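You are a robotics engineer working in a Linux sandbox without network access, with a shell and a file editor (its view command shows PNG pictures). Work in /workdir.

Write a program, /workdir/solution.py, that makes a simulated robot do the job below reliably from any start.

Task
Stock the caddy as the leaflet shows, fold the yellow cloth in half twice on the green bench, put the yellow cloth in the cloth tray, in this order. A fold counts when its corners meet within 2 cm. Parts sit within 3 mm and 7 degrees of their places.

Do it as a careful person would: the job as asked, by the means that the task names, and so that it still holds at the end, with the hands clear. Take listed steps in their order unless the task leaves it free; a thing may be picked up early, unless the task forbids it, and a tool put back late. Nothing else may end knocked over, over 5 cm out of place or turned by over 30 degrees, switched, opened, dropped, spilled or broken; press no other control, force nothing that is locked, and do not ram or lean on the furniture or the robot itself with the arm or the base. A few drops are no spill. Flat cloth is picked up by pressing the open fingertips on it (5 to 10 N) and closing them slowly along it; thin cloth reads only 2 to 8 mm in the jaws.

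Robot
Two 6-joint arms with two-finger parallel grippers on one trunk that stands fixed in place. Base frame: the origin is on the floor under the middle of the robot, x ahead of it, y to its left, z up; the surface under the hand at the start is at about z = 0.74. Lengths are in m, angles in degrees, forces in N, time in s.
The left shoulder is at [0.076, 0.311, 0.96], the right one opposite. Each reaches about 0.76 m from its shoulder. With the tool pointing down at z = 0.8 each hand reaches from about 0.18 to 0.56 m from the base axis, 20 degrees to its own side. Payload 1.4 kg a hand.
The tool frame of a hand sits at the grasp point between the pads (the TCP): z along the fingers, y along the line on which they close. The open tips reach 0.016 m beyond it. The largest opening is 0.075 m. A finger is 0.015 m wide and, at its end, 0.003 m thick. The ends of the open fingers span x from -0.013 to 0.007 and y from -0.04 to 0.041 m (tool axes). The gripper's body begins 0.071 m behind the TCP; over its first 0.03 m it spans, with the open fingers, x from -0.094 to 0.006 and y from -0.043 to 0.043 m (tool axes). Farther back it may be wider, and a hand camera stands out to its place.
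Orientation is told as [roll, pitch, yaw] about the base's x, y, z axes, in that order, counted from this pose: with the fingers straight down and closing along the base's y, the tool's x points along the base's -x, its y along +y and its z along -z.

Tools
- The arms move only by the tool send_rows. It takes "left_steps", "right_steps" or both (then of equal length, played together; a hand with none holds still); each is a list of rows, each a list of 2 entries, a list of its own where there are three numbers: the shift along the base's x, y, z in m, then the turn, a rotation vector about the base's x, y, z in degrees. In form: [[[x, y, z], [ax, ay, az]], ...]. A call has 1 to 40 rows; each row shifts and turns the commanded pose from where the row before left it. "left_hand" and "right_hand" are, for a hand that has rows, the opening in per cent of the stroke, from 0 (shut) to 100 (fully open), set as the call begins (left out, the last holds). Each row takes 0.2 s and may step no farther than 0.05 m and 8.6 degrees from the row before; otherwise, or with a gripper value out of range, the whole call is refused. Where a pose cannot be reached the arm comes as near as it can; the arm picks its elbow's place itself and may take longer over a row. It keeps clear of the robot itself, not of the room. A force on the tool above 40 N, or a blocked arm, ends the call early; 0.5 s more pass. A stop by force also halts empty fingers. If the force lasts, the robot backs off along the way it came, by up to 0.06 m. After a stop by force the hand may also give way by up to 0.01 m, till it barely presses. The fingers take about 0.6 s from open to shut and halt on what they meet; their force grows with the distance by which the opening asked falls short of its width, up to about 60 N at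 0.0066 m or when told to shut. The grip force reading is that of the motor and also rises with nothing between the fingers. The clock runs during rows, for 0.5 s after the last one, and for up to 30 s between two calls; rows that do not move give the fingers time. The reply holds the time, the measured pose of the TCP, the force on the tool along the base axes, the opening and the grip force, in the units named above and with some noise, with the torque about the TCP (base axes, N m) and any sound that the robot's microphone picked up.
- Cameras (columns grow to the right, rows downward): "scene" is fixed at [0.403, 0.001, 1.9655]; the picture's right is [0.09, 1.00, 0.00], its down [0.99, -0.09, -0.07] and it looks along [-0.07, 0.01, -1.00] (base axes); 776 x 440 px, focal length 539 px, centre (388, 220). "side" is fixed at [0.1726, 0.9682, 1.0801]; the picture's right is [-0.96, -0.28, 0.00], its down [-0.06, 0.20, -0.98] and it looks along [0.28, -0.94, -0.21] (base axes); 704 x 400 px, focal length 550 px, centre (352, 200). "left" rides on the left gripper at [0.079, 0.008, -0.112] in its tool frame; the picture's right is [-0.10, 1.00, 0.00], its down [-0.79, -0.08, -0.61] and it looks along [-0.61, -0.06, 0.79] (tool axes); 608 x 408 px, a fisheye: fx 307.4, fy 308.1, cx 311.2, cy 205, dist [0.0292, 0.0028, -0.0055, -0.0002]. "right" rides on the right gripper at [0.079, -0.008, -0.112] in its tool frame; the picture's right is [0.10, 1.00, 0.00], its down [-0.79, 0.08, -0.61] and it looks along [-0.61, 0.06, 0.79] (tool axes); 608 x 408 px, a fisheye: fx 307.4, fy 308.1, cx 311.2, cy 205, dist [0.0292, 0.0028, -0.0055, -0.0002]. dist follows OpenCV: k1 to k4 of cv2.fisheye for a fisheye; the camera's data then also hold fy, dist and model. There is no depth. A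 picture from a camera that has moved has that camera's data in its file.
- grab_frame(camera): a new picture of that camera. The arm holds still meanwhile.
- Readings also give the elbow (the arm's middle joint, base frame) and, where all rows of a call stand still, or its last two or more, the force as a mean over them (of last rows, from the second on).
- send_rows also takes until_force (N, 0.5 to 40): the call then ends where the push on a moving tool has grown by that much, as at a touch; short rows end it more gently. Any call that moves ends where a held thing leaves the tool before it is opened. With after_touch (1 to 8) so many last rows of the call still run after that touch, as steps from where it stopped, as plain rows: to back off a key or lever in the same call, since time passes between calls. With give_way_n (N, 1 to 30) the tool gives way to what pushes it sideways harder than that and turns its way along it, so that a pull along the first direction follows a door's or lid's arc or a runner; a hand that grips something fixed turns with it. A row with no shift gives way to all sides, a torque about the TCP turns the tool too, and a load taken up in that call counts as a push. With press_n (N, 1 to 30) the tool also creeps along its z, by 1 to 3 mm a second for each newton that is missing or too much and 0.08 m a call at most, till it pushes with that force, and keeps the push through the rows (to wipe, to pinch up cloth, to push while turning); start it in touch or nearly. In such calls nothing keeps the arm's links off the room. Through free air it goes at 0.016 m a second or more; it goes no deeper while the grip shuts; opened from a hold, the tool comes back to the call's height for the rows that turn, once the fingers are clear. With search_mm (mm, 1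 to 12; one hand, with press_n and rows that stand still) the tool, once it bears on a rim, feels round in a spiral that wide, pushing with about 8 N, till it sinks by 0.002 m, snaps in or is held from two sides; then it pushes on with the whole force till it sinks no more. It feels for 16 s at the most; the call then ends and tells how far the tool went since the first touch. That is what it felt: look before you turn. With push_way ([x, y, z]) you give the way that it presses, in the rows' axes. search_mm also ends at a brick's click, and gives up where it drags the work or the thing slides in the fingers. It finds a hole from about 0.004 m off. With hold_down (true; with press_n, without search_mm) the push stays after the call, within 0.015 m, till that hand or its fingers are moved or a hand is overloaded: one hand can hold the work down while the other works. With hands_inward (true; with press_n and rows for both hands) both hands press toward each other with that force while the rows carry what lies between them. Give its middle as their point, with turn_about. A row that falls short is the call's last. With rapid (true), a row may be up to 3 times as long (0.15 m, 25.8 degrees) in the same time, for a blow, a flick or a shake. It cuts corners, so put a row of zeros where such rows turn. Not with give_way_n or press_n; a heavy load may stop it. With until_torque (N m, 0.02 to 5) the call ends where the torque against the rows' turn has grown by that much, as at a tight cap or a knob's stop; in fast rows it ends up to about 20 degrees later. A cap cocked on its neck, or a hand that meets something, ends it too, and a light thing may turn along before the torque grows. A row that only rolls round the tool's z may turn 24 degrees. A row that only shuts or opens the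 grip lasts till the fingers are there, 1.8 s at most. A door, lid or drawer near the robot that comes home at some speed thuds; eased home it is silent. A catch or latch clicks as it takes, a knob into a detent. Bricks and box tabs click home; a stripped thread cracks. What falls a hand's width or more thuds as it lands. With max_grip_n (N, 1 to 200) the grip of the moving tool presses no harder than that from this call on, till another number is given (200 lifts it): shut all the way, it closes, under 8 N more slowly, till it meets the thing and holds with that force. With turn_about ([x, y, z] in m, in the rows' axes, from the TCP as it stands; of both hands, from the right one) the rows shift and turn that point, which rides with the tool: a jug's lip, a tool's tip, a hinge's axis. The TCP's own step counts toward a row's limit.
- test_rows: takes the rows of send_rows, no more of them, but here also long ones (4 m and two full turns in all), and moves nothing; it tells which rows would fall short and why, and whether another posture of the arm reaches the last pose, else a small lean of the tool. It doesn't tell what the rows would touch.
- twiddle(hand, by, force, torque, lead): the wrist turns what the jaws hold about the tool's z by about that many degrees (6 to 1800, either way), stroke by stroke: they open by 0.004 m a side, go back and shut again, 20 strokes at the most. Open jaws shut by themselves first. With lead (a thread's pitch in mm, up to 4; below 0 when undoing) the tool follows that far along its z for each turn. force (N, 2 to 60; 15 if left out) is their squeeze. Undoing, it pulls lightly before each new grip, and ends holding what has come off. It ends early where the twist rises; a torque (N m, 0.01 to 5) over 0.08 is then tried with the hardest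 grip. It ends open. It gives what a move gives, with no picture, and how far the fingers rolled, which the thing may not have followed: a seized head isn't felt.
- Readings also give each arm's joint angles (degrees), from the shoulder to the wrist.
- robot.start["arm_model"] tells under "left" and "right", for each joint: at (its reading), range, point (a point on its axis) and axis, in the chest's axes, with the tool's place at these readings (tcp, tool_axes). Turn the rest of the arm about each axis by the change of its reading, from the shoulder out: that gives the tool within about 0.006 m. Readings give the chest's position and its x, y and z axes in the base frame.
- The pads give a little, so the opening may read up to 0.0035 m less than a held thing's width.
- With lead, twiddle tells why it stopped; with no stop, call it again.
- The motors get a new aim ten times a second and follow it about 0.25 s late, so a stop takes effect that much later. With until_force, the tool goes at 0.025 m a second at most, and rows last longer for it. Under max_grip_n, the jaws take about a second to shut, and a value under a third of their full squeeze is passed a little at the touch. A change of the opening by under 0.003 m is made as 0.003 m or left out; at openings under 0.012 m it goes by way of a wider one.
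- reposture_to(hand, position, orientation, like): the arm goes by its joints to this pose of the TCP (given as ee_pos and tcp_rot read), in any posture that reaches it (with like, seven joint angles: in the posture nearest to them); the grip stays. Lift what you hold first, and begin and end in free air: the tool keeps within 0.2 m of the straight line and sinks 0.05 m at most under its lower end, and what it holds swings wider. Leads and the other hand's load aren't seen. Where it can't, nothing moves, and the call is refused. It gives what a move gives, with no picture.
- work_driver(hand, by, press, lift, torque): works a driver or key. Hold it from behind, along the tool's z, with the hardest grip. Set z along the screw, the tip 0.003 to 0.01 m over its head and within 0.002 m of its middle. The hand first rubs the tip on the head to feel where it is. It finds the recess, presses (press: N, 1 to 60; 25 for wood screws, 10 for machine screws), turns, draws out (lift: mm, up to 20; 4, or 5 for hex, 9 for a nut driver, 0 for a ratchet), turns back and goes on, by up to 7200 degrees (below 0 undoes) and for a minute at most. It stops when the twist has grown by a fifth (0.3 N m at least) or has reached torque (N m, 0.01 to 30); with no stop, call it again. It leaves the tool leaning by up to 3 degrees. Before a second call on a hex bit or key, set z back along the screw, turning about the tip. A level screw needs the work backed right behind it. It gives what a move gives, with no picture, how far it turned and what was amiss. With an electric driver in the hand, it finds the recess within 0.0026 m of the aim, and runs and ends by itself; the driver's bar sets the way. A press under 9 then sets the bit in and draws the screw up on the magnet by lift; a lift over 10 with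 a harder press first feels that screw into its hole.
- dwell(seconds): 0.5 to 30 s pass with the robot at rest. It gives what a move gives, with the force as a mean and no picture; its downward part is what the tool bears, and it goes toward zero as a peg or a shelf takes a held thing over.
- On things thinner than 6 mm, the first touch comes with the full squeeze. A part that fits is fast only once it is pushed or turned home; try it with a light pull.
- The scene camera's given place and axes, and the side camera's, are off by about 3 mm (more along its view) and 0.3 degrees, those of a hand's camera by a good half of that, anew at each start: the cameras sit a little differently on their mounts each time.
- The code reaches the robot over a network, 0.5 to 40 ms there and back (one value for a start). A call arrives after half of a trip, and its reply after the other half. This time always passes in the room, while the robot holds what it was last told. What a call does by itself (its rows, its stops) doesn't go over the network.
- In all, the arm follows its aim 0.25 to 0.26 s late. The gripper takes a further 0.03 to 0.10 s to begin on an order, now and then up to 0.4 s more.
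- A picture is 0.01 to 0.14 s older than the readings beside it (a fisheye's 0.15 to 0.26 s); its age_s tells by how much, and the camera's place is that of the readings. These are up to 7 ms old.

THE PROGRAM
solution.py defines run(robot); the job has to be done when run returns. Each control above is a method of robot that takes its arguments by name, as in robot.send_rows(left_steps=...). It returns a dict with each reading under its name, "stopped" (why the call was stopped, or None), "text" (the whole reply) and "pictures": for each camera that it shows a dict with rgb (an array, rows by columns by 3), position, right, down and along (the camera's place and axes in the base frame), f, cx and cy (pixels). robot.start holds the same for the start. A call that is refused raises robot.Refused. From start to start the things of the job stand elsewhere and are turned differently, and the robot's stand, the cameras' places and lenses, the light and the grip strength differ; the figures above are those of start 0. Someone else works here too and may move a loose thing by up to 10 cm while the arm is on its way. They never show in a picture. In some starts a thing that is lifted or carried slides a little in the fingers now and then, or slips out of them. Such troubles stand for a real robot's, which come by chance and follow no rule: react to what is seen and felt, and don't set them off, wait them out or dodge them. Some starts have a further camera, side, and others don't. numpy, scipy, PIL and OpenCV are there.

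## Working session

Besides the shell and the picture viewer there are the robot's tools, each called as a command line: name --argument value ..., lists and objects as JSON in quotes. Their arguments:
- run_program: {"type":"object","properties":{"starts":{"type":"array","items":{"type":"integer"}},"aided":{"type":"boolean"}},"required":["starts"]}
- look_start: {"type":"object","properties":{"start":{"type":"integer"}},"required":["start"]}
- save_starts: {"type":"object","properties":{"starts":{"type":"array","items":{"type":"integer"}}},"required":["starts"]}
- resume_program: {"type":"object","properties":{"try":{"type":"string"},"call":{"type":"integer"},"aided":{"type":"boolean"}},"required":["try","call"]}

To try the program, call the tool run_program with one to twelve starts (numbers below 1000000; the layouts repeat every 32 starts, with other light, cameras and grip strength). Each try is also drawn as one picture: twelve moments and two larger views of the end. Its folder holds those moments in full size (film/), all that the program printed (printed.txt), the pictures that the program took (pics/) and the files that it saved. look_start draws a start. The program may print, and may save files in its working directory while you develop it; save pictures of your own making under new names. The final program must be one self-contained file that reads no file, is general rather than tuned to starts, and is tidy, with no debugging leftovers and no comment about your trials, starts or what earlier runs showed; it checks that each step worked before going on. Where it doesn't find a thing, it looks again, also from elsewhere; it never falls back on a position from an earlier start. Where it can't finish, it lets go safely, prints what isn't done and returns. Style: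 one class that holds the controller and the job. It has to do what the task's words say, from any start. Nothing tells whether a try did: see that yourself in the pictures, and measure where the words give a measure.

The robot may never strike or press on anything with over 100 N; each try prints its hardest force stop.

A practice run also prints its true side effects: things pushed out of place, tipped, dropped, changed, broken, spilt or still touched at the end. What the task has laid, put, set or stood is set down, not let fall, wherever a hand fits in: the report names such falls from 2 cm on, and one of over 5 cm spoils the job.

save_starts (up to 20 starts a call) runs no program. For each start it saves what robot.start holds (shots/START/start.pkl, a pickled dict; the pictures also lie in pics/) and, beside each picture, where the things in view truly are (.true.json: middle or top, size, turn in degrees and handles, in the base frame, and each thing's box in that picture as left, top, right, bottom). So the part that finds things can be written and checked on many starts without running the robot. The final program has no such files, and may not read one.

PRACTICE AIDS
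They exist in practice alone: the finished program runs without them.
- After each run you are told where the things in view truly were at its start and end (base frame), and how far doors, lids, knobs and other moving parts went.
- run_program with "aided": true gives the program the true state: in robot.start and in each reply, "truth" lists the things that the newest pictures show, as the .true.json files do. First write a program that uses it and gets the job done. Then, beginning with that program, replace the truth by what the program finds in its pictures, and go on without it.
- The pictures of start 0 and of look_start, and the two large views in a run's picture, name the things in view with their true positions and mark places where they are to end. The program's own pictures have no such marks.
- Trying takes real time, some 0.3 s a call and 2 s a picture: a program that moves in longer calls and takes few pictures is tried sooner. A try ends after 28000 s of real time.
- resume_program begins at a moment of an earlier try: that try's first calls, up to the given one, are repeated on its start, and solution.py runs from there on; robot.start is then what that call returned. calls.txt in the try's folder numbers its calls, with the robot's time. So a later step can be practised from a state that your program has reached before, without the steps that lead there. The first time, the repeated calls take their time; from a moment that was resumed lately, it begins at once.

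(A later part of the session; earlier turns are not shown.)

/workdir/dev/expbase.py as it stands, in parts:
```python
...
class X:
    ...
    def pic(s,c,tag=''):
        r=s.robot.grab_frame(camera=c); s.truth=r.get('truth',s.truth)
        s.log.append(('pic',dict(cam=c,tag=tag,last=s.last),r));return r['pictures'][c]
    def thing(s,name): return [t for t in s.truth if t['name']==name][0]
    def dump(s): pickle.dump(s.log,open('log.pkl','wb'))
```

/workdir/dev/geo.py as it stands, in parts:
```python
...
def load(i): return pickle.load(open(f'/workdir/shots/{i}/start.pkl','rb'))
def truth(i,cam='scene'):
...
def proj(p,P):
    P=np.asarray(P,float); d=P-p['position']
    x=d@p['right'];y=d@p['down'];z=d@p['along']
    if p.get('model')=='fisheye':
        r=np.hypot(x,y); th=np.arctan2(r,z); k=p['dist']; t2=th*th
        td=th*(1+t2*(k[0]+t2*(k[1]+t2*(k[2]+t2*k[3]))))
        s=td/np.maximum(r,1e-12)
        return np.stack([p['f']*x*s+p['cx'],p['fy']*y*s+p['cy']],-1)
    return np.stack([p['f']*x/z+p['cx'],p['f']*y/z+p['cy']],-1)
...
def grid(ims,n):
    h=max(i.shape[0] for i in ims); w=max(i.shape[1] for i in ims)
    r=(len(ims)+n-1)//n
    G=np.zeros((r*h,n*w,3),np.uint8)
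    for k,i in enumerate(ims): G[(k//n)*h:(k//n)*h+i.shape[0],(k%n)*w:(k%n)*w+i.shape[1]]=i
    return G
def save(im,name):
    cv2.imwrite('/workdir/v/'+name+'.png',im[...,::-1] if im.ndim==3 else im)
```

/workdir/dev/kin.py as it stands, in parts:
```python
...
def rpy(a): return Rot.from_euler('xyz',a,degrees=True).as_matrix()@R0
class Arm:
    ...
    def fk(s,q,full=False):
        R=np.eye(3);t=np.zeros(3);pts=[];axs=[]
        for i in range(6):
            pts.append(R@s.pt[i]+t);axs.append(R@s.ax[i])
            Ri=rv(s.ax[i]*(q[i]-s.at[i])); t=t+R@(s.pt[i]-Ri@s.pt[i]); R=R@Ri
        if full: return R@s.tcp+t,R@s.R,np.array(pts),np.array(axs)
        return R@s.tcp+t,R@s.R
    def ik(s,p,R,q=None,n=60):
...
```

View /workdir/v/a.png

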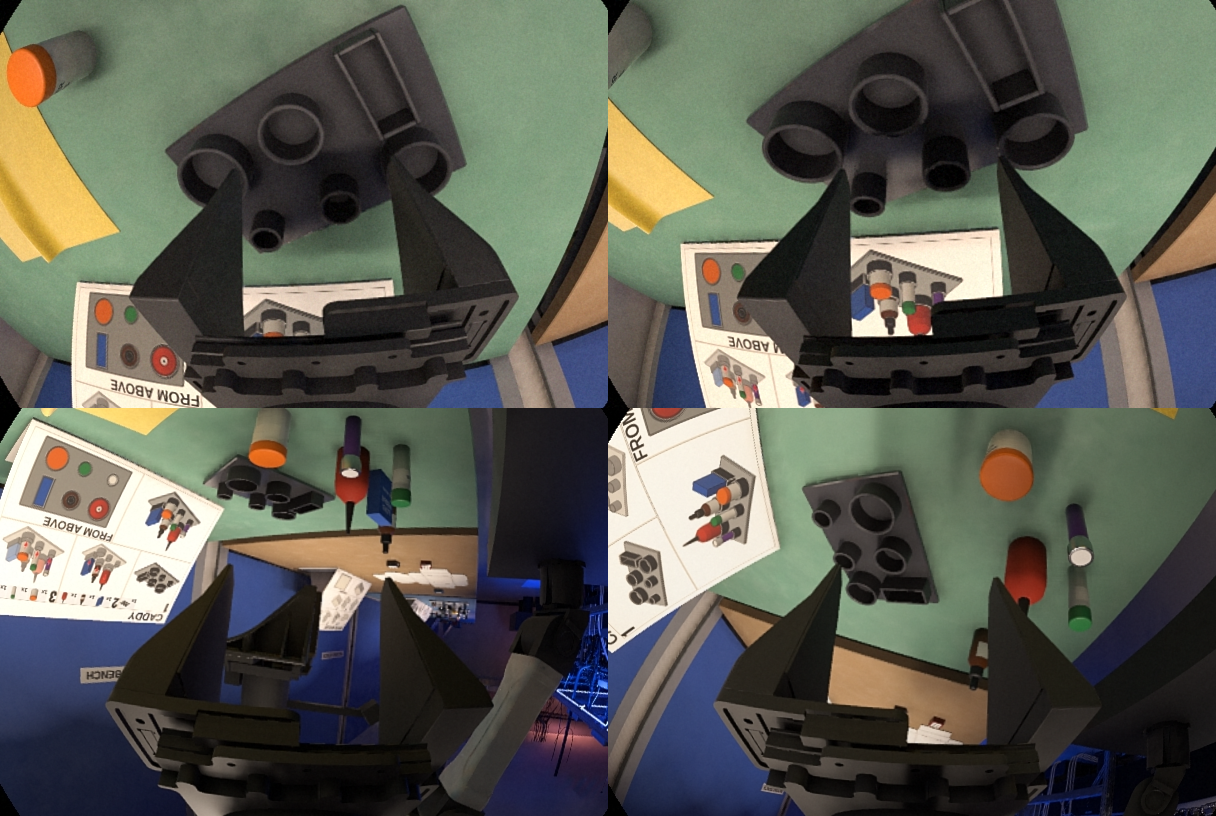

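```bash
cd /workdir/dev; python3 - <<'E'
from geo import *; from kin import *
np.set_printoptions(precision=2,suppress=True,linewidth=200,formatter={'float':lambda x:'%6.2f'%x})
log=pickle.load(open('../runs/005_start0/log.pkl','rb'))
st=log[0][2];a=Arm(st,'left');prev=None
for k,m,r in log:
    if k!='go' or 'left_steps' not in m['kw']: continue
    qm=np.radians(np.array(r['left_joint angles'])[[0,1,3,4,5,6]])
    qc,e=a.ik(*m['cmd']['left'],qm)
    p,R=a.fk(qm)
    if prev is not None: print('%2s'%m['tag'],'dcmd',np.degrees(qc-prev[0]),'dq',np.degrees(qm-prev[1]),'err',np.degrees(qm-qc),'fk',1000*(p-r['left_ee_pos']))
    prev=qc,qm
E
```

```text
   dcmd [  7.30  13.41  -7.19  -6.23  -0.00  -0.00] dq [  7.50  12.90  -6.50  -5.90  -0.10   0.30] err [ -0.25  -1.18   1.30  -0.10  -0.10  -0.12] fk [ -0.30   0.32  -0.13]
   dcmd [  0.82  10.02  -3.60  -6.41  -0.00  -0.00] dq [  0.80  10.20  -4.00  -6.20  -0.10   0.10] err [ -0.27  -0.99   0.90   0.11  -0.20  -0.02] fk [  0.12   0.33  -0.09]
   dcmd [ -0.00   2.20   5.26  -7.46   0.00  -0.00] dq [  0.00   2.40   4.10  -7.50   0.00   0.00] err [ -0.27  -0.80  -0.26   0.07  -0.20  -0.01] fk [ -0.28   0.10  -0.14]
   dcmd [ -0.36 -14.41  25.40 -30.99   0.01   0.00] dq [ -0.10 -12.90  25.40 -30.80   0.30   0.10] err [ -0.00   0.71  -0.27   0.26   0.09   0.09] fk [ -0.19   0.11   0.00]
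   dcmd [  1.90  -4.48   9.76 -20.28   0.00  -0.00] dq [  1.60  -4.20   9.60 -20.00   0.00   0.00] err [ -0.30   0.99  -0.43   0.54   0.09   0.09] fk [ -0.62   0.24   0.25]
   dcmd [-13.69   5.86 -26.76  45.91  -0.71  41.03] dq [-13.10   3.90 -25.30  44.50  -0.20  40.70] err [  0.29  -0.97   1.03  -0.86   0.60  -0.25] fk [  0.17   0.59  -0.04]
   dcmd [ 20.77   2.78  -4.64   1.88   1.38 -82.16] dq [ 20.10   3.60  -6.00   2.70   0.40 -81.60] err [ -0.37  -0.14  -0.33  -0.04  -0.38   0.32] fk [  0.46   0.41   0.36]
   dcmd [-22.85  -9.14  16.16  -6.97  -1.74 125.10] dq [-22.30  -7.90  15.60  -6.10  -1.10 124.60] err [  0.18   1.10  -0.88   0.83   0.26  -0.19] fk [ -0.40   0.15  -0.43]
   dcmd [ 13.10  11.68 -29.31   7.55   1.06 -83.97] dq [ 12.60   9.60 -27.70   6.30   1.20 -83.20] err [ -0.32  -0.99   0.73  -0.42   0.40   0.58] fk [  0.02   0.08   0.49]
   dcmd [  3.03  -0.74   5.84  29.88  -0.01  -0.00] dq [  3.20   0.50   5.20  29.60  -0.20  -0.40] err [ -0.15   0.26   0.09  -0.70   0.21   0.18] fk [ -0.41   0.23  -0.14]
   dcmd [  4.04 -47.12  50.48 -28.32   0.01   0.01] dq [  3.90 -46.70  49.50 -27.10  -0.10   0.00] err [ -0.29   0.67  -0.89   0.52   0.10   0.17] fk [  0.09  -0.10   0.28]
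   dcmd [  6.53 -27.87  19.42  -1.55   0.01   0.00] dq [  6.00 -28.10  19.60  -2.10   0.00  -0.30] err [ -0.81   0.44  -0.70  -0.03   0.09  -0.13] fk [ -0.21   0.38  -0.14]
   dcmd [-38.40  50.66 -44.12   3.51   1.02 -54.13] dq [-37.50  49.40 -42.30   2.80   0.80 -53.60] err [  0.09  -0.82   1.12  -0.73  -0.14   0.40] fk [ -0.42   0.58   0.01]
   dcmd [ 48.36  10.18 -14.11   3.93  -2.04 118.40] dq [ 48.00   9.70 -13.60   4.50  -1.80 117.60] err [ -0.27  -1.30   1.63  -0.17   0.10  -0.41] fk [ -0.01   0.32  -0.16]
   dcmd [-23.22  10.38  -9.78   9.34   1.00 -64.29] dq [-23.30  10.50 -10.50   9.00   0.50 -63.70] err [ -0.35  -1.18   0.91  -0.51  -0.40   0.19] fk [  0.42   0.59   0.14]
   dcmd [  0.00   0.00   0.00   0.00   0.00   0.00] dq [  0.00   0.00   0.00   0.00   0.00   0.00] err [ -0.35  -1.18   0.91  -0.51  -0.40   0.19] fk [  0.22   0.49   0.14]
   dcmd [  0.82  -0.83  14.25 -23.41   0.00   0.00] dq [  0.60   0.20  13.60 -23.00   0.40  -0.10] err [ -0.57  -0.14   0.25  -0.10  -0.00   0.08] fk [ -0.24   0.70  -0.15]
s0 dcmd [ -0.03   0.44  -0.74   0.29  -0.01  -0.03] dq [  0.00   0.10   0.00   0.00  -0.10   0.00] err [ -0.53  -0.49   0.99  -0.39  -0.09   0.12] fk [  0.24   0.43  -0.05]
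s0 dcmd [ -0.04   0.45  -0.75   0.30  -0.00  -0.04] dq [  0.10   0.00  -0.60   0.00   0.00   0.00] err [ -0.40  -0.94   1.14  -0.68  -0.09   0.16] fk [  0.04   0.47  -0.21]
s0 dcmd [ -0.04   0.46  -0.77   0.31  -0.01  -0.04] dq [  0.00   0.30  -0.70   0.30   0.00   0.00] err [ -0.36  -1.10   1.21  -0.69  -0.08   0.19] fk [ -0.03   0.31   0.15]
s0 dcmd [ -0.04   0.47  -0.80   0.33  -0.01  -0.04] dq [  0.00   0.80  -1.20   0.50   0.00   0.00] err [ -0.32  -0.77   0.81  -0.52  -0.08   0.23] fk [ -0.28   0.53  -0.33]
s0 dcmd [ -0.04   0.46  -0.77   0.31  -0.01  -0.03] dq [  0.00   0.10  -0.40   0.10   0.00   0.00] err [ -0.29  -1.13   1.18  -0.73  -0.07   0.26] fk [  0.23   0.32   0.26]
s0 dcmd [  0.03  -0.46   0.76  -0.30   0.01   0.03] dq [  0.00   0.00   0.00   0.00   0.00   0.00] err [ -0.32  -0.67   0.42  -0.43  -0.08   0.23] fk [  0.23   0.42   0.16]
s0 dcmd [  0.03  -0.46   0.76  -0.30   0.01   0.03] dq [  0.00   0.00   0.10   0.00   0.00   0.00] err [ -0.36  -0.22  -0.25  -0.13  -0.08   0.19] fk [  0.00   0.49  -0.17]
s0 dcmd [  0.04  -0.45   0.77  -0.31   0.01   0.04] dq [  0.00   0.00   0.70   0.00   0.00   0.00] err [ -0.39   0.24  -0.31   0.18  -0.09   0.16] fk [  0.12   0.49  -0.25]
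s0 dcmd [  0.04  -0.46   0.77  -0.31   0.01   0.04] dq [  0.10  -0.10   0.90  -0.20   0.00   0.00] err [ -0.33   0.60  -0.18   0.29  -0.09   0.12] fk [  0.16  -0.24   0.36]
s0 dcmd [  0.04  -0.46   0.76  -0.30   0.01   0.04] dq [  0.00  -0.10   0.60  -0.20   0.00   0.00] err [ -0.37   0.95  -0.34   0.39  -0.10   0.08] fk [ -0.23   0.46  -0.05]
s0 dcmd [  0.04  -0.45   0.75  -0.30   0.01   0.04] dq [  0.00  -0.60   0.90  -0.30   0.00   0.00] err [ -0.41   0.80  -0.18   0.39  -0.10   0.05] fk [ -0.12   0.50  -0.50]
s0 dcmd [  0.04  -0.45   0.74  -0.30   0.01   0.04] dq [  0.00  -0.60   0.90  -0.40   0.00   0.00] err [ -0.44   0.65  -0.03   0.28  -0.11   0.01] fk [  0.08   0.49   0.22]
s1 dcmd [ -0.26  -0.06   0.10  -0.04  -0.04  -0.26] dq [  0.00   0.00   0.10   0.00   0.00  -0.10] err [ -0.18   0.71  -0.03   0.32  -0.07   0.17] fk [ -0.45  -0.06  -0.20]
s1 dcmd [ -0.26  -0.06   0.10  -0.04  -0.04  -0.26] dq [ -0.20  -0.10   0.20  -0.10   0.00  -0.10] err [ -0.12   0.68   0.07   0.26  -0.03   0.32] fk [ -0.23  -0.08  -0.34]
s1 dcmd [ -0.26  -0.06   0.10  -0.04  -0.04  -0.26] dq [ -0.10  -0.10   0.20  -0.10   0.00  -0.20] err [  0.04   0.64   0.17   0.20   0.02   0.38] fk [ -0.19   0.36  -0.18]
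s1 dcmd [ -0.26  -0.06   0.09  -0.04  -0.04  -0.26] dq [ -0.20   0.00   0.00   0.00  -0.10  -0.20] err [  0.10   0.69   0.08   0.24  -0.04   0.44] fk [ -0.22  -0.13  -0.08]
s1 dcmd [ -0.26  -0.05   0.09  -0.03  -0.05  -0.26] dq [ -0.40  -0.10   0.10   0.00   0.10  -0.30] err [ -0.04   0.65   0.09   0.27   0.11   0.40] fk [ -0.66   0.62  -0.00]
s1 dcmd [  0.26   0.05  -0.08   0.03   0.04   0.26] dq [  0.10   0.10   0.00  -0.10   0.00   0.00] err [ -0.20   0.70   0.17   0.14   0.07   0.14] fk [ -0.41   0.36  -0.60]
s1 dcmd [  0.26   0.06  -0.09   0.04   0.04   0.26] dq [  0.20  -0.10   0.00   0.00   0.00   0.10] err [ -0.26   0.54   0.27   0.10   0.02  -0.02] fk [ -0.11   0.32   0.09]
s1 dcmd [  0.26   0.06  -0.09   0.04   0.04   0.26] dq [  0.10   0.10  -0.10   0.00   0.00   0.00] err [ -0.42   0.58   0.26   0.07  -0.02  -0.27] fk [  0.16  -0.05  -0.19]
s1 dcmd [  0.26   0.06  -0.10   0.04   0.04   0.26] dq [  0.10  -0.10   0.00   0.10   0.00   0.20] err [ -0.58   0.42   0.36   0.13  -0.06  -0.33] fk [  0.10   0.81   0.31]
s1 dcmd [  0.26   0.06  -0.10   0.04   0.04   0.26] dq [  0.20   0.10   0.00   0.00   0.00   0.20] err [ -0.64   0.46   0.46   0.09  -0.10  -0.39] fk [ -0.19   0.64  -0.28]
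s1 dcmd [  0.26   0.07  -0.11   0.04   0.05   0.26] dq [  0.40   0.00   0.00   0.00   0.00   0.40] err [ -0.51   0.40   0.57   0.05  -0.15  -0.25] fk [ -0.23   0.36  -0.28]
s1 dcmd [  0.26   0.07  -0.11   0.04   0.05   0.26] dq [  0.30  -0.10   0.00   0.00   0.00   0.20] err [ -0.47   0.23   0.68   0.00  -0.20  -0.30] fk [ -0.18   0.12   0.41]
s2 dcmd [ -0.00  -0.13  -0.26   0.39  -0.00  -0.00] dq [  0.00   0.10  -0.20   0.10   0.00   0.00] err [ -0.47   0.46   0.74  -0.28  -0.20  -0.30] fk [ -0.19   0.15  -0.54]
s2 dcmd [ -0.00  -0.12  -0.27   0.39   0.00  -0.00] dq [  0.00  -0.10  -0.20   0.20   0.00   0.00] err [ -0.46   0.48   0.80  -0.47  -0.20  -0.30] fk [ -0.18   0.29  -0.10]
s2 dcmd [ -0.00  -0.09  -0.31   0.41   0.01  -0.00] dq [  0.00   0.00  -0.10   0.30   0.00   0.00] err [ -0.46   0.57   1.02  -0.58  -0.20  -0.30] fk [ -0.00   0.39   0.04]
s2 dcmd [ -0.00  -0.11  -0.28   0.40  -0.00   0.00] dq [  0.00   0.00  -0.20   0.40   0.00   0.00] err [ -0.46   0.68   1.10  -0.57  -0.20  -0.30] fk [ -0.11   0.38  -0.39]
s2 dcmd [ -0.00  -0.11  -0.29   0.40  -0.00  -0.00] dq [  0.00   0.00  -0.40   0.40   0.00   0.00] err [ -0.46   0.79   0.99  -0.57  -0.20  -0.30] fk [ -0.25   0.31  -0.29]
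s2 dcmd [  0.00   0.11   0.29  -0.40   0.00   0.00] dq [  0.00   0.00   0.00   0.00   0.00   0.00] err [ -0.46   0.68   0.70  -0.17  -0.20  -0.30] fk [ -0.25   0.41  -0.29]
s2 dcmd [  0.00   0.10   0.30  -0.39  -0.01   0.00] dq [  0.00   0.00   0.00   0.00   0.00   0.00] err [ -0.46   0.58   0.40   0.22  -0.20  -0.30] fk [ -0.35   0.51  -0.19]
s2 dcmd [ -0.00   0.12   0.27  -0.39   0.00  -0.00] dq [  0.00   0.00   0.00  -0.30   0.00   0.00] err [ -0.46   0.46   0.14   0.31  -0.20  -0.30] fk [  0.01   0.33  -0.02]
s2 dcmd [ -0.00   0.12   0.27  -0.39   0.00  -0.00] dq [  0.00   0.00   0.10  -0.40   0.00   0.00] err [ -0.46   0.34  -0.04   0.31  -0.20  -0.30] fk [  0.06   0.56   0.03]
s2 dcmd [  0.00   0.13   0.26  -0.39   0.00   0.00] dq [  0.00   0.00   0.00  -0.10   0.00   0.10] err [ -0.46   0.21  -0.30   0.59  -0.20  -0.20] fk [ -0.03   0.53   0.32]
s2 dcmd [  0.00   0.12   0.27  -0.39   0.00   0.00] dq [  0.00   0.00   0.50  -0.50   0.00   0.00] err [ -0.46   0.09  -0.07   0.49  -0.20  -0.20] fk [ -0.20   0.61   0.40]
s2 dcmd [ -0.00   0.13   0.26  -0.39   0.00  -0.00] dq [  0.00   0.00   0.10  -0.50   0.00   0.00] err [ -0.46  -0.04  -0.23   0.38  -0.20  -0.20] fk [  0.56   0.58   0.45]
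   dcmd [  0.00   0.00  -0.00   0.00  -0.00   0.00] dq [  0.10   0.00   0.10   0.00   0.00   0.00] err [ -0.36  -0.04  -0.13   0.38  -0.20  -0.20] fk [ -0.08   0.03   0.23]
   dcmd [  0.00   0.00   0.00   0.00   0.00   0.00] dq [  0.00   0.00   0.00   0.00   0.00   0.00] err [ -0.36  -0.04  -0.13   0.38  -0.20  -0.20] fk [  0.12   0.13   0.33]
   dcmd [ 16.29 -14.32   1.18  23.13  -0.11  -0.58] dq [ 16.20 -13.80   2.80  21.90   0.10  -0.40] err [ -0.46   0.48   1.49  -0.86   0.00  -0.02] fk [  0.12   0.14  -0.23]
   dcmd [-64.82  -4.01  -5.85   9.87   0.00   0.00] dq [-64.50  -5.20  -6.60  10.10   0.50  -0.50] err [ -0.14  -0.70   0.74  -0.63   0.50  -0.52] fk [ -0.43   0.41  -0.36]
```

```bash
cd /workdir/dev; python3 - <<'E'
from geo import *
names=['blue tissue pack','red air blower','dropper bottle','purple inspection torch','swab tube','finger cot jar']
rows=[]
for n in names:
    c=[]
    for i in range(32):
        s=load(i);p=s['pictures']['side'];t=truth(i)
        P=np.array(t[n]['centre']);d=np.linalg.norm(P-p['position'])
        u=proj(p,P)
        occ=any(np.linalg.norm(proj(p,np.array(t[m]['centre']))-u)<50 for m in names if m!=n)
        if 20<u[0]<680 and 40<u[1]<350 and not occ: c.append((d/p['f'],i))
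    c.sort()
    for _,i in c[:2]:
        s=load(i);p=s['pictures']['side'];t=truth(i);P=np.array(t[n]['centre'])
        d=P-p['position'];d[2]=0;d/=np.linalg.norm(d);u=np.array([d[1],-d[0],0])
        U,V=np.meshgrid(np.arange(-160,160)*0.00025,np.arange(520,-60,-1)*0.00025)
        Q=np.r_[P[:2],0.74]+U[...,None]*u+V[...,None]*np.array([0,0,1.])
        q=proj(p,Q).astype(np.float32);im=cv2.remap(p['rgb'],q[...,0],q[...,1],cv2.INTER_CUBIC)
        im=(255*(im/255.)**.7).astype(np.uint8)[:,50:-50].copy()
        for z in range(0,130,10): cv2.line(im,(0,520-4*z),(12,520-4*z),(255,255,0),1)
        el=np.degrees(np.arcsin((p['position'][2]-P[2])/np.linalg.norm(P-p['position'])))
        cv2.putText(im,'%d el%d'%(i,el),(15,20),0,0.6,(255,255,0),1)
        rows.append(im)
save(grid(rows[0::2]+rows[1::2],6),'a')
E
```

```text
(no output)
```

View /workdir/v/a.png

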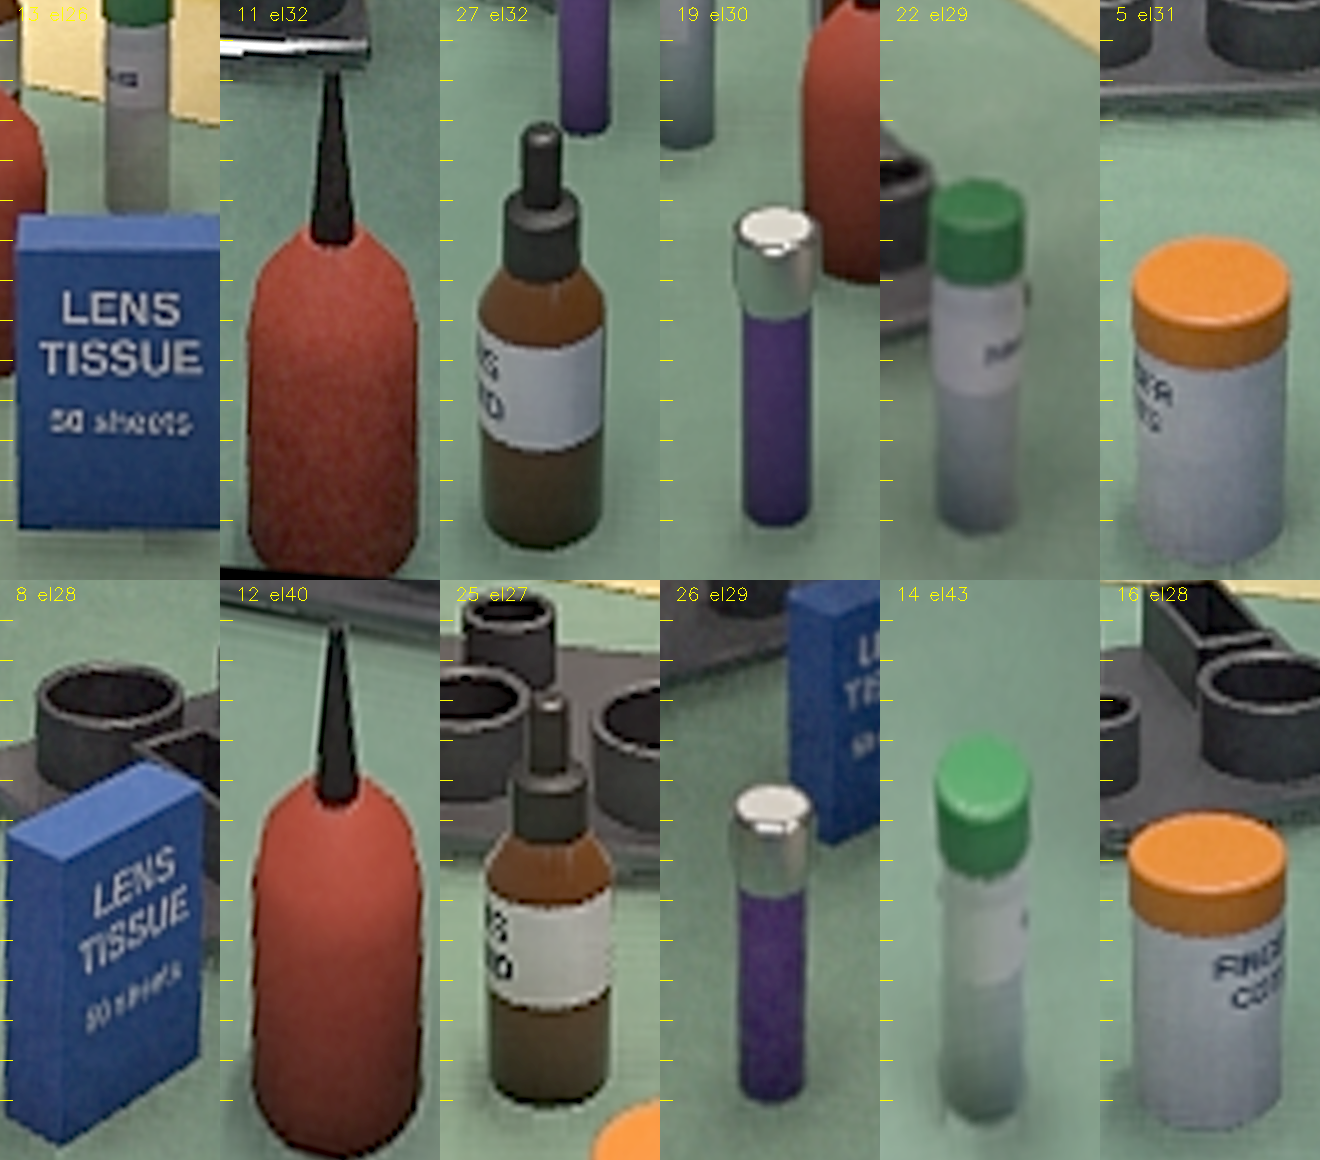

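```bash
cd /workdir/dev; cat > vis0.py <<'E'
import numpy as np,cv2
from types import SimpleNamespace as NS
from scipy.spatial.transform import Rotation as Rot
def turn(v): return cv2.Rodrigues(np.asarray(v,float))[0]
def pose(p=(0,0,0),R=None):
    T=np.eye(4);T[:3,3]=p
    if R is not None:T[:3,:3]=R
    return T
def apply(T,P): return P@T[:3,:3].T+T[:3,3]
inv=np.linalg.inv
def flat(x,y,yaw,z=0.74): return pose((x,y,z),turn((0,0,yaw)))
def view_of(p):
    img=cv2.GaussianBlur(np.log(p['rgb'].astype(np.float32)+20),(0,0),0.6)
    return NS(rgb=p['rgb'],img=img,T=pose(p['position'],np.array([p['right'],p['down'],p['along']]).T),f=np.array([p['f'],p.get('fy',p['f'])]),c=np.array([p['cx'],p['cy']]),dist=p.get('dist') if p.get('model')=='fisheye' else None,pic=p)
def pix(v,Q):
    if v.dist is None: return Q[...,:2]/np.maximum(Q[...,2:],1e-6)*v.f+v.c
    r=np.maximum(np.hypot(Q[...,0],Q[...,1]),1e-9);th=np.arctan2(r,Q[...,2]);t=th*th;k=v.dist
    return Q[...,:2]*(th*(1+t*(k[0]+t*(k[1]+t*(k[2]+t*k[3]))))/r)[...,None]*v.f+v.c
def project(v,P): return pix(v,apply(inv(v.T),P))
def solid(profile,at=(0,0),half=None,bore=None,marks=None):
    return NS(profile=np.array(profile,float)/1000,at=np.array(at,float)/1000,half=None if half is None else np.array(half,float)/1000,bore=None if bore is None else bore/1000,marks=marks)
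def distance(model,P):
    d=np.full(P.shape[:-1],np.inf)
    for s in model:
        x=P[...,0]-s.at[0];y=P[...,1]-s.at[1];z=P[...,2]
        r=np.hypot(x,y) if s.half is None else np.maximum(abs(x)-s.half[0],abs(y)-s.half[1])
        e=r-np.interp(z,s.profile[:,1],s.profile[:,0])
        if s.bore is not None: e=np.maximum(e,s.bore-r)
        d=np.minimum(d,np.maximum(e,np.maximum(s.profile[0,1]-z,z-s.profile[-1,1])))
    return d
def edges(model,eye,step,count=None):
    P=[];D=[];K=[]
    def num(key,l):
        if count is None: return max(1,int(round(l/step)))
        return count.setdefault(key,max(1,int(round(l/step))))
    def line(a,b,key):
        n=num(key,np.linalg.norm(b-a));t=(np.arange(n)[:,None]+.5)/n
        P.append(a+t*(b-a));D.append(np.tile((b-a)/np.linalg.norm(b-a),(n,1)));K.extend((key,i) for i in range(n))
    for si,s in enumerate(model):
        loops=[tuple(p) for p in s.profile]
        if s.bore is not None: loops+=[(s.bore,s.profile[-1,1]),(s.bore,s.profile[0,1])]
        if s.half is not None:
            sg=np.array([[1,1],[-1,1],[-1,-1],[1,-1]])
            C=[np.c_[s.at+sg*(s.half+r),[z]*4] for r,z in loops]
            for k,c in enumerate(C):
                for i in range(4):
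                    line(c[i],c[i-1],(si,k,i))
                    if k%2: line(c[i],C[k-1][i],(si,k,i,'v'))
            continue
        e=eye[:2]-s.at;rho=np.hypot(*e);phi=np.arctan2(e[1],e[0])
        pr=np.r_[[[0,s.profile[0,1]]],s.profile,[[0,s.profile[-1,1]]]]
        nr=np.diff(pr[:,1]);nz=-np.diff(pr[:,0])
        for k,(r,z) in enumerate(loops):
            n=num((si,k),2*np.pi*r);a=np.arange(n)*2*np.pi/n;keep=np.ones(n,bool)
            if s.marks is not None and k not in s.marks:
                f=[nr[j]*(rho*np.cos(a-phi)-r)+nz[j]*(eye[2]-z) for j in (k,k+1)];keep=f[0]*f[1]<0
            a=a[keep];P.append(np.c_[s.at[0]+r*np.cos(a),s.at[1]+r*np.sin(a),np.full(len(a),z)]);D.append(np.c_[-np.sin(a),np.cos(a),0*a]);K.extend(((si,k),i) for i in np.flatnonzero(keep))
        for k in range(1,len(pr)-2):
            if nr[k]<1e-3: continue
            c=(pr[k,0]-nz[k]*(eye[2]-pr[k,1])/nr[k])/rho
            if abs(c)<1:
                for sg in (-1,1):
                    a=phi+sg*np.arccos(c)
                    line(*[np.r_[s.at+r*np.array([np.cos(a),np.sin(a)]),z] for r,z in pr[k:k+2]],(si,k,sg,'s'))
    return np.concatenate(P),np.concatenate(D),K
def hidden(P,eye,bodies):
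    d=eye-P;d/=np.linalg.norm(d,axis=1)[:,None];h=np.zeros(len(P),bool)
    t=np.r_[np.arange(.0012,.04,.0012),np.arange(.04,.16,.003)]
    Q=(P[:,None]+t[:,None]*d[:,None]).astype(np.float32)
    for m,T in bodies: h|=(distance(m,apply(inv(T),Q))<-2.5e-4).any(1)
    return h
def sample(img,uv):
    uv=uv.astype(np.float32);return cv2.remap(img,uv[...,0],uv[...,1],cv2.INTER_LINEAR,borderMode=cv2.BORDER_REPLICATE)
def profiles(v,uv,n,L):
    t=np.c_[-n[:,1],n[:,0]];s=np.arange(-L-1,L+1.01,.5)
    c=sum(sample(v.img,(uv+k*t)[:,None]+s[:,None]*n[:,None]) for k in (-1.5,0,1.5))/3
    g=(c[:,3:-1]-c[:,1:-3])
    m=g.mean(2,keepdims=True)
    return s[2:-2],np.sqrt(m[...,0]**2+3*((g-m)**2).sum(2))
def peaks(s,g,at,sigma):
    pk=np.zeros_like(g,bool);pk[:,1:-1]=(g[:,1:-1]>=g[:,:-2])&(g[:,1:-1]>g[:,2:])
    w=g*g/(g*g+.04**2)
    sc=np.where(pk,w*np.exp(-.5*((s-at[:,None])/sigma)**2),0);j=np.clip(sc.argmax(1),1,len(s)-2);i=np.arange(len(g))
    a,b,c=g[i,j-1],g[i,j],g[i,j+1]
    return s[j]+np.clip(.25*(a-c)/np.minimum(a-2*b+c,-1e-9),-.25,.25),sc[i,j]
def normals(v,P,D):
    uv=project(v,P);t=project(v,P+1e-4*D)-uv;l=np.linalg.norm(t,axis=1)[:,None];t=t/np.maximum(l,1e-9)
    return uv,np.c_[-t[:,1],t[:,0]]
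def shift_search(v,uv,n,R):
    gx=cv2.Sobel(v.img,-1,1,0)/8;gy=cv2.Sobel(v.img,-1,0,1)/8
    o=np.stack(np.meshgrid(*[np.arange(-R,R+1,1.5)]*2),-1).reshape(-1,2)
    q=uv[:,None]+o
    g=sample(gx,q)*n[:,:1,None]+sample(gy,q)*n[:,1:,None];m=g.mean(2,keepdims=True);g=m[...,0]**2+3*((g-m)**2).sum(2)
    sc=(g/(g+.04**2)).mean(0)
    return o[sc.argmax()],sc.max()
E
cat > models0.py <<'E'
from vis0 import *
CAD=dict(t=8,h=34,hx=98,hy=64,w=3,x0=-66,y0=32,r0=23.5,x1=0,y1=32,r1=18,x2=60,y2=32,a2=12,b2=28,x3=-66,y3=-32,r3=11,x4=0,y4=-32,r4=13,x5=60,y5=-32,r5=21)
def caddy(c):
    m=[solid([(0,0),(0,c['t'])],half=(c['hx'],c['hy']))]
    for i in range(6):
        at=(c['x%d'%i],c['y%d'%i])
        if i==2: m.append(solid([(c['w'],c['t']),(c['w'],c['h'])],at,half=(c['a2'],c['b2']),bore=0))
        else: r=c['r%d'%i];m.append(solid([(r+c['w'],c['t']),(r+c['w'],c['h'])],at,bore=r))
    return m
ITEM={'blue tissue pack':dict(a=10,b=26,h=70),
'red air blower':dict(r0=17,z1=8,r=21.5,z2=50,r3=17,z3=63,r4=7,z4=73,r5=5.5,r6=2,h=115),
'dropper bottle':dict(r0=15,r=16,z1=25,z2=50,z3=53,r4=8,z4=64,r5=9.5,z5=78,r6=5,h=95),
'purple inspection torch':dict(r=9,z1=53,r1=11,h=70),
'swab tube':dict(r=11,z1=64,r1=12,h=78),
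'finger cot jar':dict(r=19,z1=48,r1=20,h=60)}
def item(n,c):
    c=NS(**c)
    if n=='blue tissue pack': return [solid([(0,0),(0,c.h)],half=(c.a,c.b))]
    if n=='red air blower': return [solid([(c.r0,0),(c.r,c.z1),(c.r,c.z2),(c.r3,c.z3),(c.r4,c.z4)],marks=()),solid([(c.r5,c.z4),(c.r6,c.h)],marks=(0,))]
    if n=='dropper bottle': return [solid([(c.r0,0),(c.r,2),(c.r,c.z1),(c.r,c.z2),(c.r,c.z3),(c.r4,c.z4)],marks=(2,3)),solid([(c.r5,c.z4),(c.r5,c.z5)],marks=(0,)),solid([(c.r6,c.z5),(c.r6,c.h)],marks=())]
    return [solid([(c.r,0),(c.r,c.z1)],marks=()),solid([(c.r1,c.z1),(c.r1,c.h)])]
def fmask(cam,shape=(408,608)):
    m=np.zeros(shape,np.uint8)
    polys=[[(228,165),(240,165),(250,200),(250,345),(180,350),(125,300),(180,215)],[(385,150),(400,150),(500,240),(525,295),(470,360),(400,345),(385,200)],[(315,295),(470,280),(470,408),(180,408),(180,335),(315,330)]]
    for p in polys:
        p=np.array(p)
        if cam=='right': p=np.c_[622-p[:,0],p[:,1]]
        cv2.fillPoly(m,[p.astype(np.int32)],1)
    return cv2.dilate(m,np.ones((7,7),np.uint8))
def usable(v,uv,mask):
    h,w=v.rgb.shape[:2];ok=(uv[:,0]>4)&(uv[:,0]<w-5)&(uv[:,1]>4)&(uv[:,1]<h-5)
    if mask is not None:
        q=np.clip(uv.astype(int),0,[w-1,h-1]);ok&=(mask[q[:,1],q[:,0]]==0)&(np.linalg.norm(uv-v.c,axis=1)<340)
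    return ok
def visible_edges(v,bodies,mask,px=5):
    Ps=[];Ds=[];eye=v.T[:3,3]
    for m,T in bodies:
        P,D,_=edges(m,apply(inv(T),eye),px*np.linalg.norm(eye-T[:3,3])/v.f[0]);Ps.append(apply(T,P));Ds.append(D@T[:3,:3].T)
    P=np.concatenate(Ps);D=np.concatenate(Ds);ok=usable(v,project(v,P),mask);P=P[ok];D=D[ok]
    ok=~hidden(P,eye,bodies);return P[ok],D[ok]
def fit_cam(v,bodies,mask,R=36):
    P,D=visible_edges(v,bodies,mask);uv,n=normals(v,P,D)
    if R:
        o,sc=shift_search(v,uv,n,R);v.T=v.T@pose(R=turn((o[1]/v.f[1],-o[0]/v.f[0],0)))
    for sig in ([5,4,3,2,1.5,1] if R else [1.5,1]):
        if sig in(5,3,1.5):P,D=visible_edges(v,bodies,mask)
        uv,n=normals(v,P,D);s,g=profiles(v,uv,n,10);Q=apply(inv(v.T),P)
        J=np.stack([((pix(v,apply(inv(pose(e[:3],turn(e[3:]))),Q))-uv)*n).sum(1)/1e-5 for e in 1e-5*np.eye(6)],1)
        x=np.zeros(6)
        for it in range(4):
            o,w=peaks(s,g,J@x,sig);H=(J.T*w)@J+np.diag([1/.02**2]*3+[1/.1**2]*3);x=np.linalg.solve(H,(J.T*w)@o)
        v.T=v.T@pose(x[:3],turn(x[3:]))
    return w.mean(),np.sqrt(np.average((o-J@x)**2,weights=w)),len(P)
def overlay(v,bodies,mask,k=2):
    P,D=visible_edges(v,bodies,mask);im=cv2.resize((255*(v.rgb/255.)**.7).astype(np.uint8),None,fx=k,fy=k,interpolation=cv2.INTER_CUBIC)
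    for u in project(v,P): cv2.circle(im,tuple(np.round((u+.5)*k-.5).astype(int)),1,(0,255,255),-1)
    return im
E
cat > t1.py <<'E'
from models0 import *; import geo,pickle,time
np.set_printoptions(precision=1,suppress=True,linewidth=200)
log=pickle.load(open('../runs/005_start0/log.pkl','rb'))
tr=geo.truth(0)
bodies=[(caddy(CAD),flat(*tr['caddy']['centre'][:2],np.radians(tr['caddy']['yaw'])))]+[(item(n,c),flat(*tr[n]['centre'][:2],np.radians(tr[n]['yaw']))) for n,c in ITEM.items()]
V=[]
for k,m,r in log:
    if k=='pic' and m['cam']!='scene':
        v=view_of(r['pictures'][m['cam']]);T0=v.T.copy();mask=fmask(m['cam']);t=time.time();res=fit_cam(v,bodies,mask)
        h=m['cam'];from kin import rpy
        tool=pose(m['last'][h+'_ee_pos'],rpy(m['last'][h+'_tcp_rot']));tt=v.T@inv(T0)@tool
        print(len(V),h,np.round(res,2).tolist(),'tcp',1000*(tt-tool)[:3,3],'rot',np.degrees(Rot.from_matrix(tt[:3,:3]@tool[:3,:3].T).as_rotvec()),'q',np.array(m['last'][h+'_joint angles']),round(time.time()-t,2))
        v.T0=T0;v.mask=mask;v.last=m['last'];v.cam=h;V.append(v)
pickle.dump(V,open('V0.pkl','wb'))
geo.save(geo.grid([overlay(V[i],bodies,V[i].mask)[:560,100:1100] for i in [3,12]],1),'a')
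E
python3 t1.py
```

```text
0 left [0.65, 0.66, 680.0] tcp [0.9 1.7 2.4] rot [-1.7  0.8  0.9] q [-0.4 24.6  0.  74.2 80.7 90.  -0.4] 0.3
1 left [0.56, 0.78, 663.0] tcp [-3.8 -0.8  4.3] rot [-0.6  0.5  1.6] q [ 7.1 37.5  0.  67.7 74.8 89.9 -0.1] 0.21
2 left [0.56, 0.75, 771.0] tcp [-4.6 -0.1  4. ] rot [-0.5  0.7  1.6] q [ 7.9 47.7  0.  63.7 68.6 89.8  0. ] 0.25
3 left [0.51, 0.82, 809.0] tcp [-1.8 -0.   4.1] rot [-1.   0.5  1.5] q [ 7.9 50.1  0.  67.8 61.1 89.8  0. ] 0.24
4 left [0.51, 0.79, 792.0] tcp [-3.7 -2.2  0.4] rot [-0.8  1.6  0.9] q [ 7.8 37.2  0.  93.2 30.3 90.1  0.1] 0.24
5 left [0.5, 0.77, 779.0] tcp [-3.9  0.3 -1.3] rot [-0.2  1.5  0.2] q [  9.4  33.    0.  102.8  10.3  90.1   0.1] 0.25
6 left [0.56, 0.76, 614.0] tcp [-0.4 -2.4  3.4] rot [-1.1  0.3 -0.7] q [-3.7 36.9  0.  77.5 54.8 89.9 40.8] 0.19
7 left [0.58, 0.72, 671.0] tcp [-4.7  1.6  1.6] rot [-0.7  0.4  2. ] q [ 16.4  40.5   0.   71.5  57.5  90.3 -40.8] 0.2
8 left [0.61, 0.7, 644.0] tcp [-0.7 -2.8  2.2] rot [-1.1  0.5 -1.2] q [-5.9 32.6  0.  87.1 51.4 89.2 83.8] 0.2
9 left [0.64, 0.68, 261.0] tcp [-3.3 -3.9  5.1] rot [0.7 1.4 1.7] q [ 6.7 42.2  0.  59.4 57.7 90.4  0.6] 0.09
10 left [0.63, 0.68, 773.0] tcp [6.  0.3 3.3] rot [-1.1  0.1  1.5] q [ 9.9 42.7  0.  64.6 87.3 90.2  0.2] 0.3
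11 left [0.64, 0.67, 675.0] tcp [2.4 0.9 2.8] rot [-1.1  2.4  0.6] q [ 13.8  -4.    0.  114.1  60.2  90.1   0.2] 0.21
12 left [0.68, 0.64, 573.0] tcp [ 1.4 -0.5  3.3] rot [-0.6  2.1  0.4] q [ 19.8 -32.1   0.  133.7  58.1  90.1  -0.1] 0.18
13 left [0.74, 0.58, 488.0] tcp [ 0.8 -6.7  2.8] rot [-1.9 -0.1  0.6] q [-17.7  17.3   0.   91.4  60.9  90.9 -53.7] 0.15
14 left [0.69, 0.66, 533.0] tcp [2.7 6.2 2.5] rot [-0.4  1.9  0.1] q [30.3 27.   0.  77.8 65.4 89.1 63.9] 0.17
15 left [0.58, 0.74, 666.0] tcp [-2.8 -5.8  2.5] rot [-0.4  0.3  1.2] q [ 7.  37.5  0.  67.3 74.4 89.6  0.2] 0.21
16 left [0.58, 0.74, 666.0] tcp [-2.7 -5.1  2.8] rot [-0.5  0.3  1.2] q [ 7.  37.5  0.  67.3 74.4 89.6  0.2] 0.21
17 left [0.53, 0.76, 796.0] tcp [-2.9 -1.4  1.5] rot [-0.4  0.9  1.3] q [ 8.3 37.3  0.  82.2 50.6 89.9  0.4] 0.24
18 left [0.65, 0.68, 591.0] tcp [ 3.7  1.7 -0.2] rot [-0.9  1.8  1.2] q [24.6 23.5  0.  85.1 72.5 90.   0. ] 0.18
19 right [0.66, 0.69, 448.0] tcp [-3.6 -7.7  1.1] rot [ 1.3  0.2 -1.1] q [ 47.7   5.4   0.  125.1  20.3  94.  -82.5] 0.16
20 right [0.64, 0.71, 485.0] tcp [-5.6 -3.2  1.7] rot [ 0.1 -0.4  2. ] q [ 46.2  -2.    0.  135.4  -2.5  94.1 -41.3] 0.16
21 right [0.67, 0.7, 595.0] tcp [-1.1 -5.5  0.5] rot [ 0.5 -1.   0.7] q [ 55.6 -17.5   0.  137.9   9.1  90.1  -0.3] 0.23
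22 right [0.58, 0.73, 702.0] tcp [-4.6 -0.3  2.1] rot [ 2.7  0.1 -0.5] q [ 50.4  48.5   0.   49.4  61.6  90.8 -41.5] 0.24
23 right [0.59, 0.68, 773.0] tcp [-2.9 -0.3  4.2] rot [ 0.1 -0.1  1.1] q [46.1 50.5  0.  55.7 43.1 89.9 -0.4] 0.25
24 right [0.61, 0.7, 715.0] tcp [-1.2 -3.6 -2.1] rot [ 1.1  0.9 -0.9] q [ 51.7  41.7   0.   65.6  53.   91.7 -84.4] 0.22
25 right [0.6, 0.75, 562.0] tcp [-1.6  0.4 -1.6] rot [1.5 0.3 1.3] q [ 43.7  44.    0.   49.4  76.3  90.8 -18.5] 0.18
26 right [0.76, 0.57, 226.0] tcp [0.8 7.7 1.1] rot [ 1.1 -0.4  1.1] q [27.9 23.5  0.  90.1 67.  90.3 -0.2] 0.09
27 right [0.95, 0.24, 15.0] tcp [ 4.2 11.2  9.5] rot [ 0.1 -0.4  0.3] q [ -9.6  15.8   0.  100.5  64.   90.4   0.4] 0.03
```

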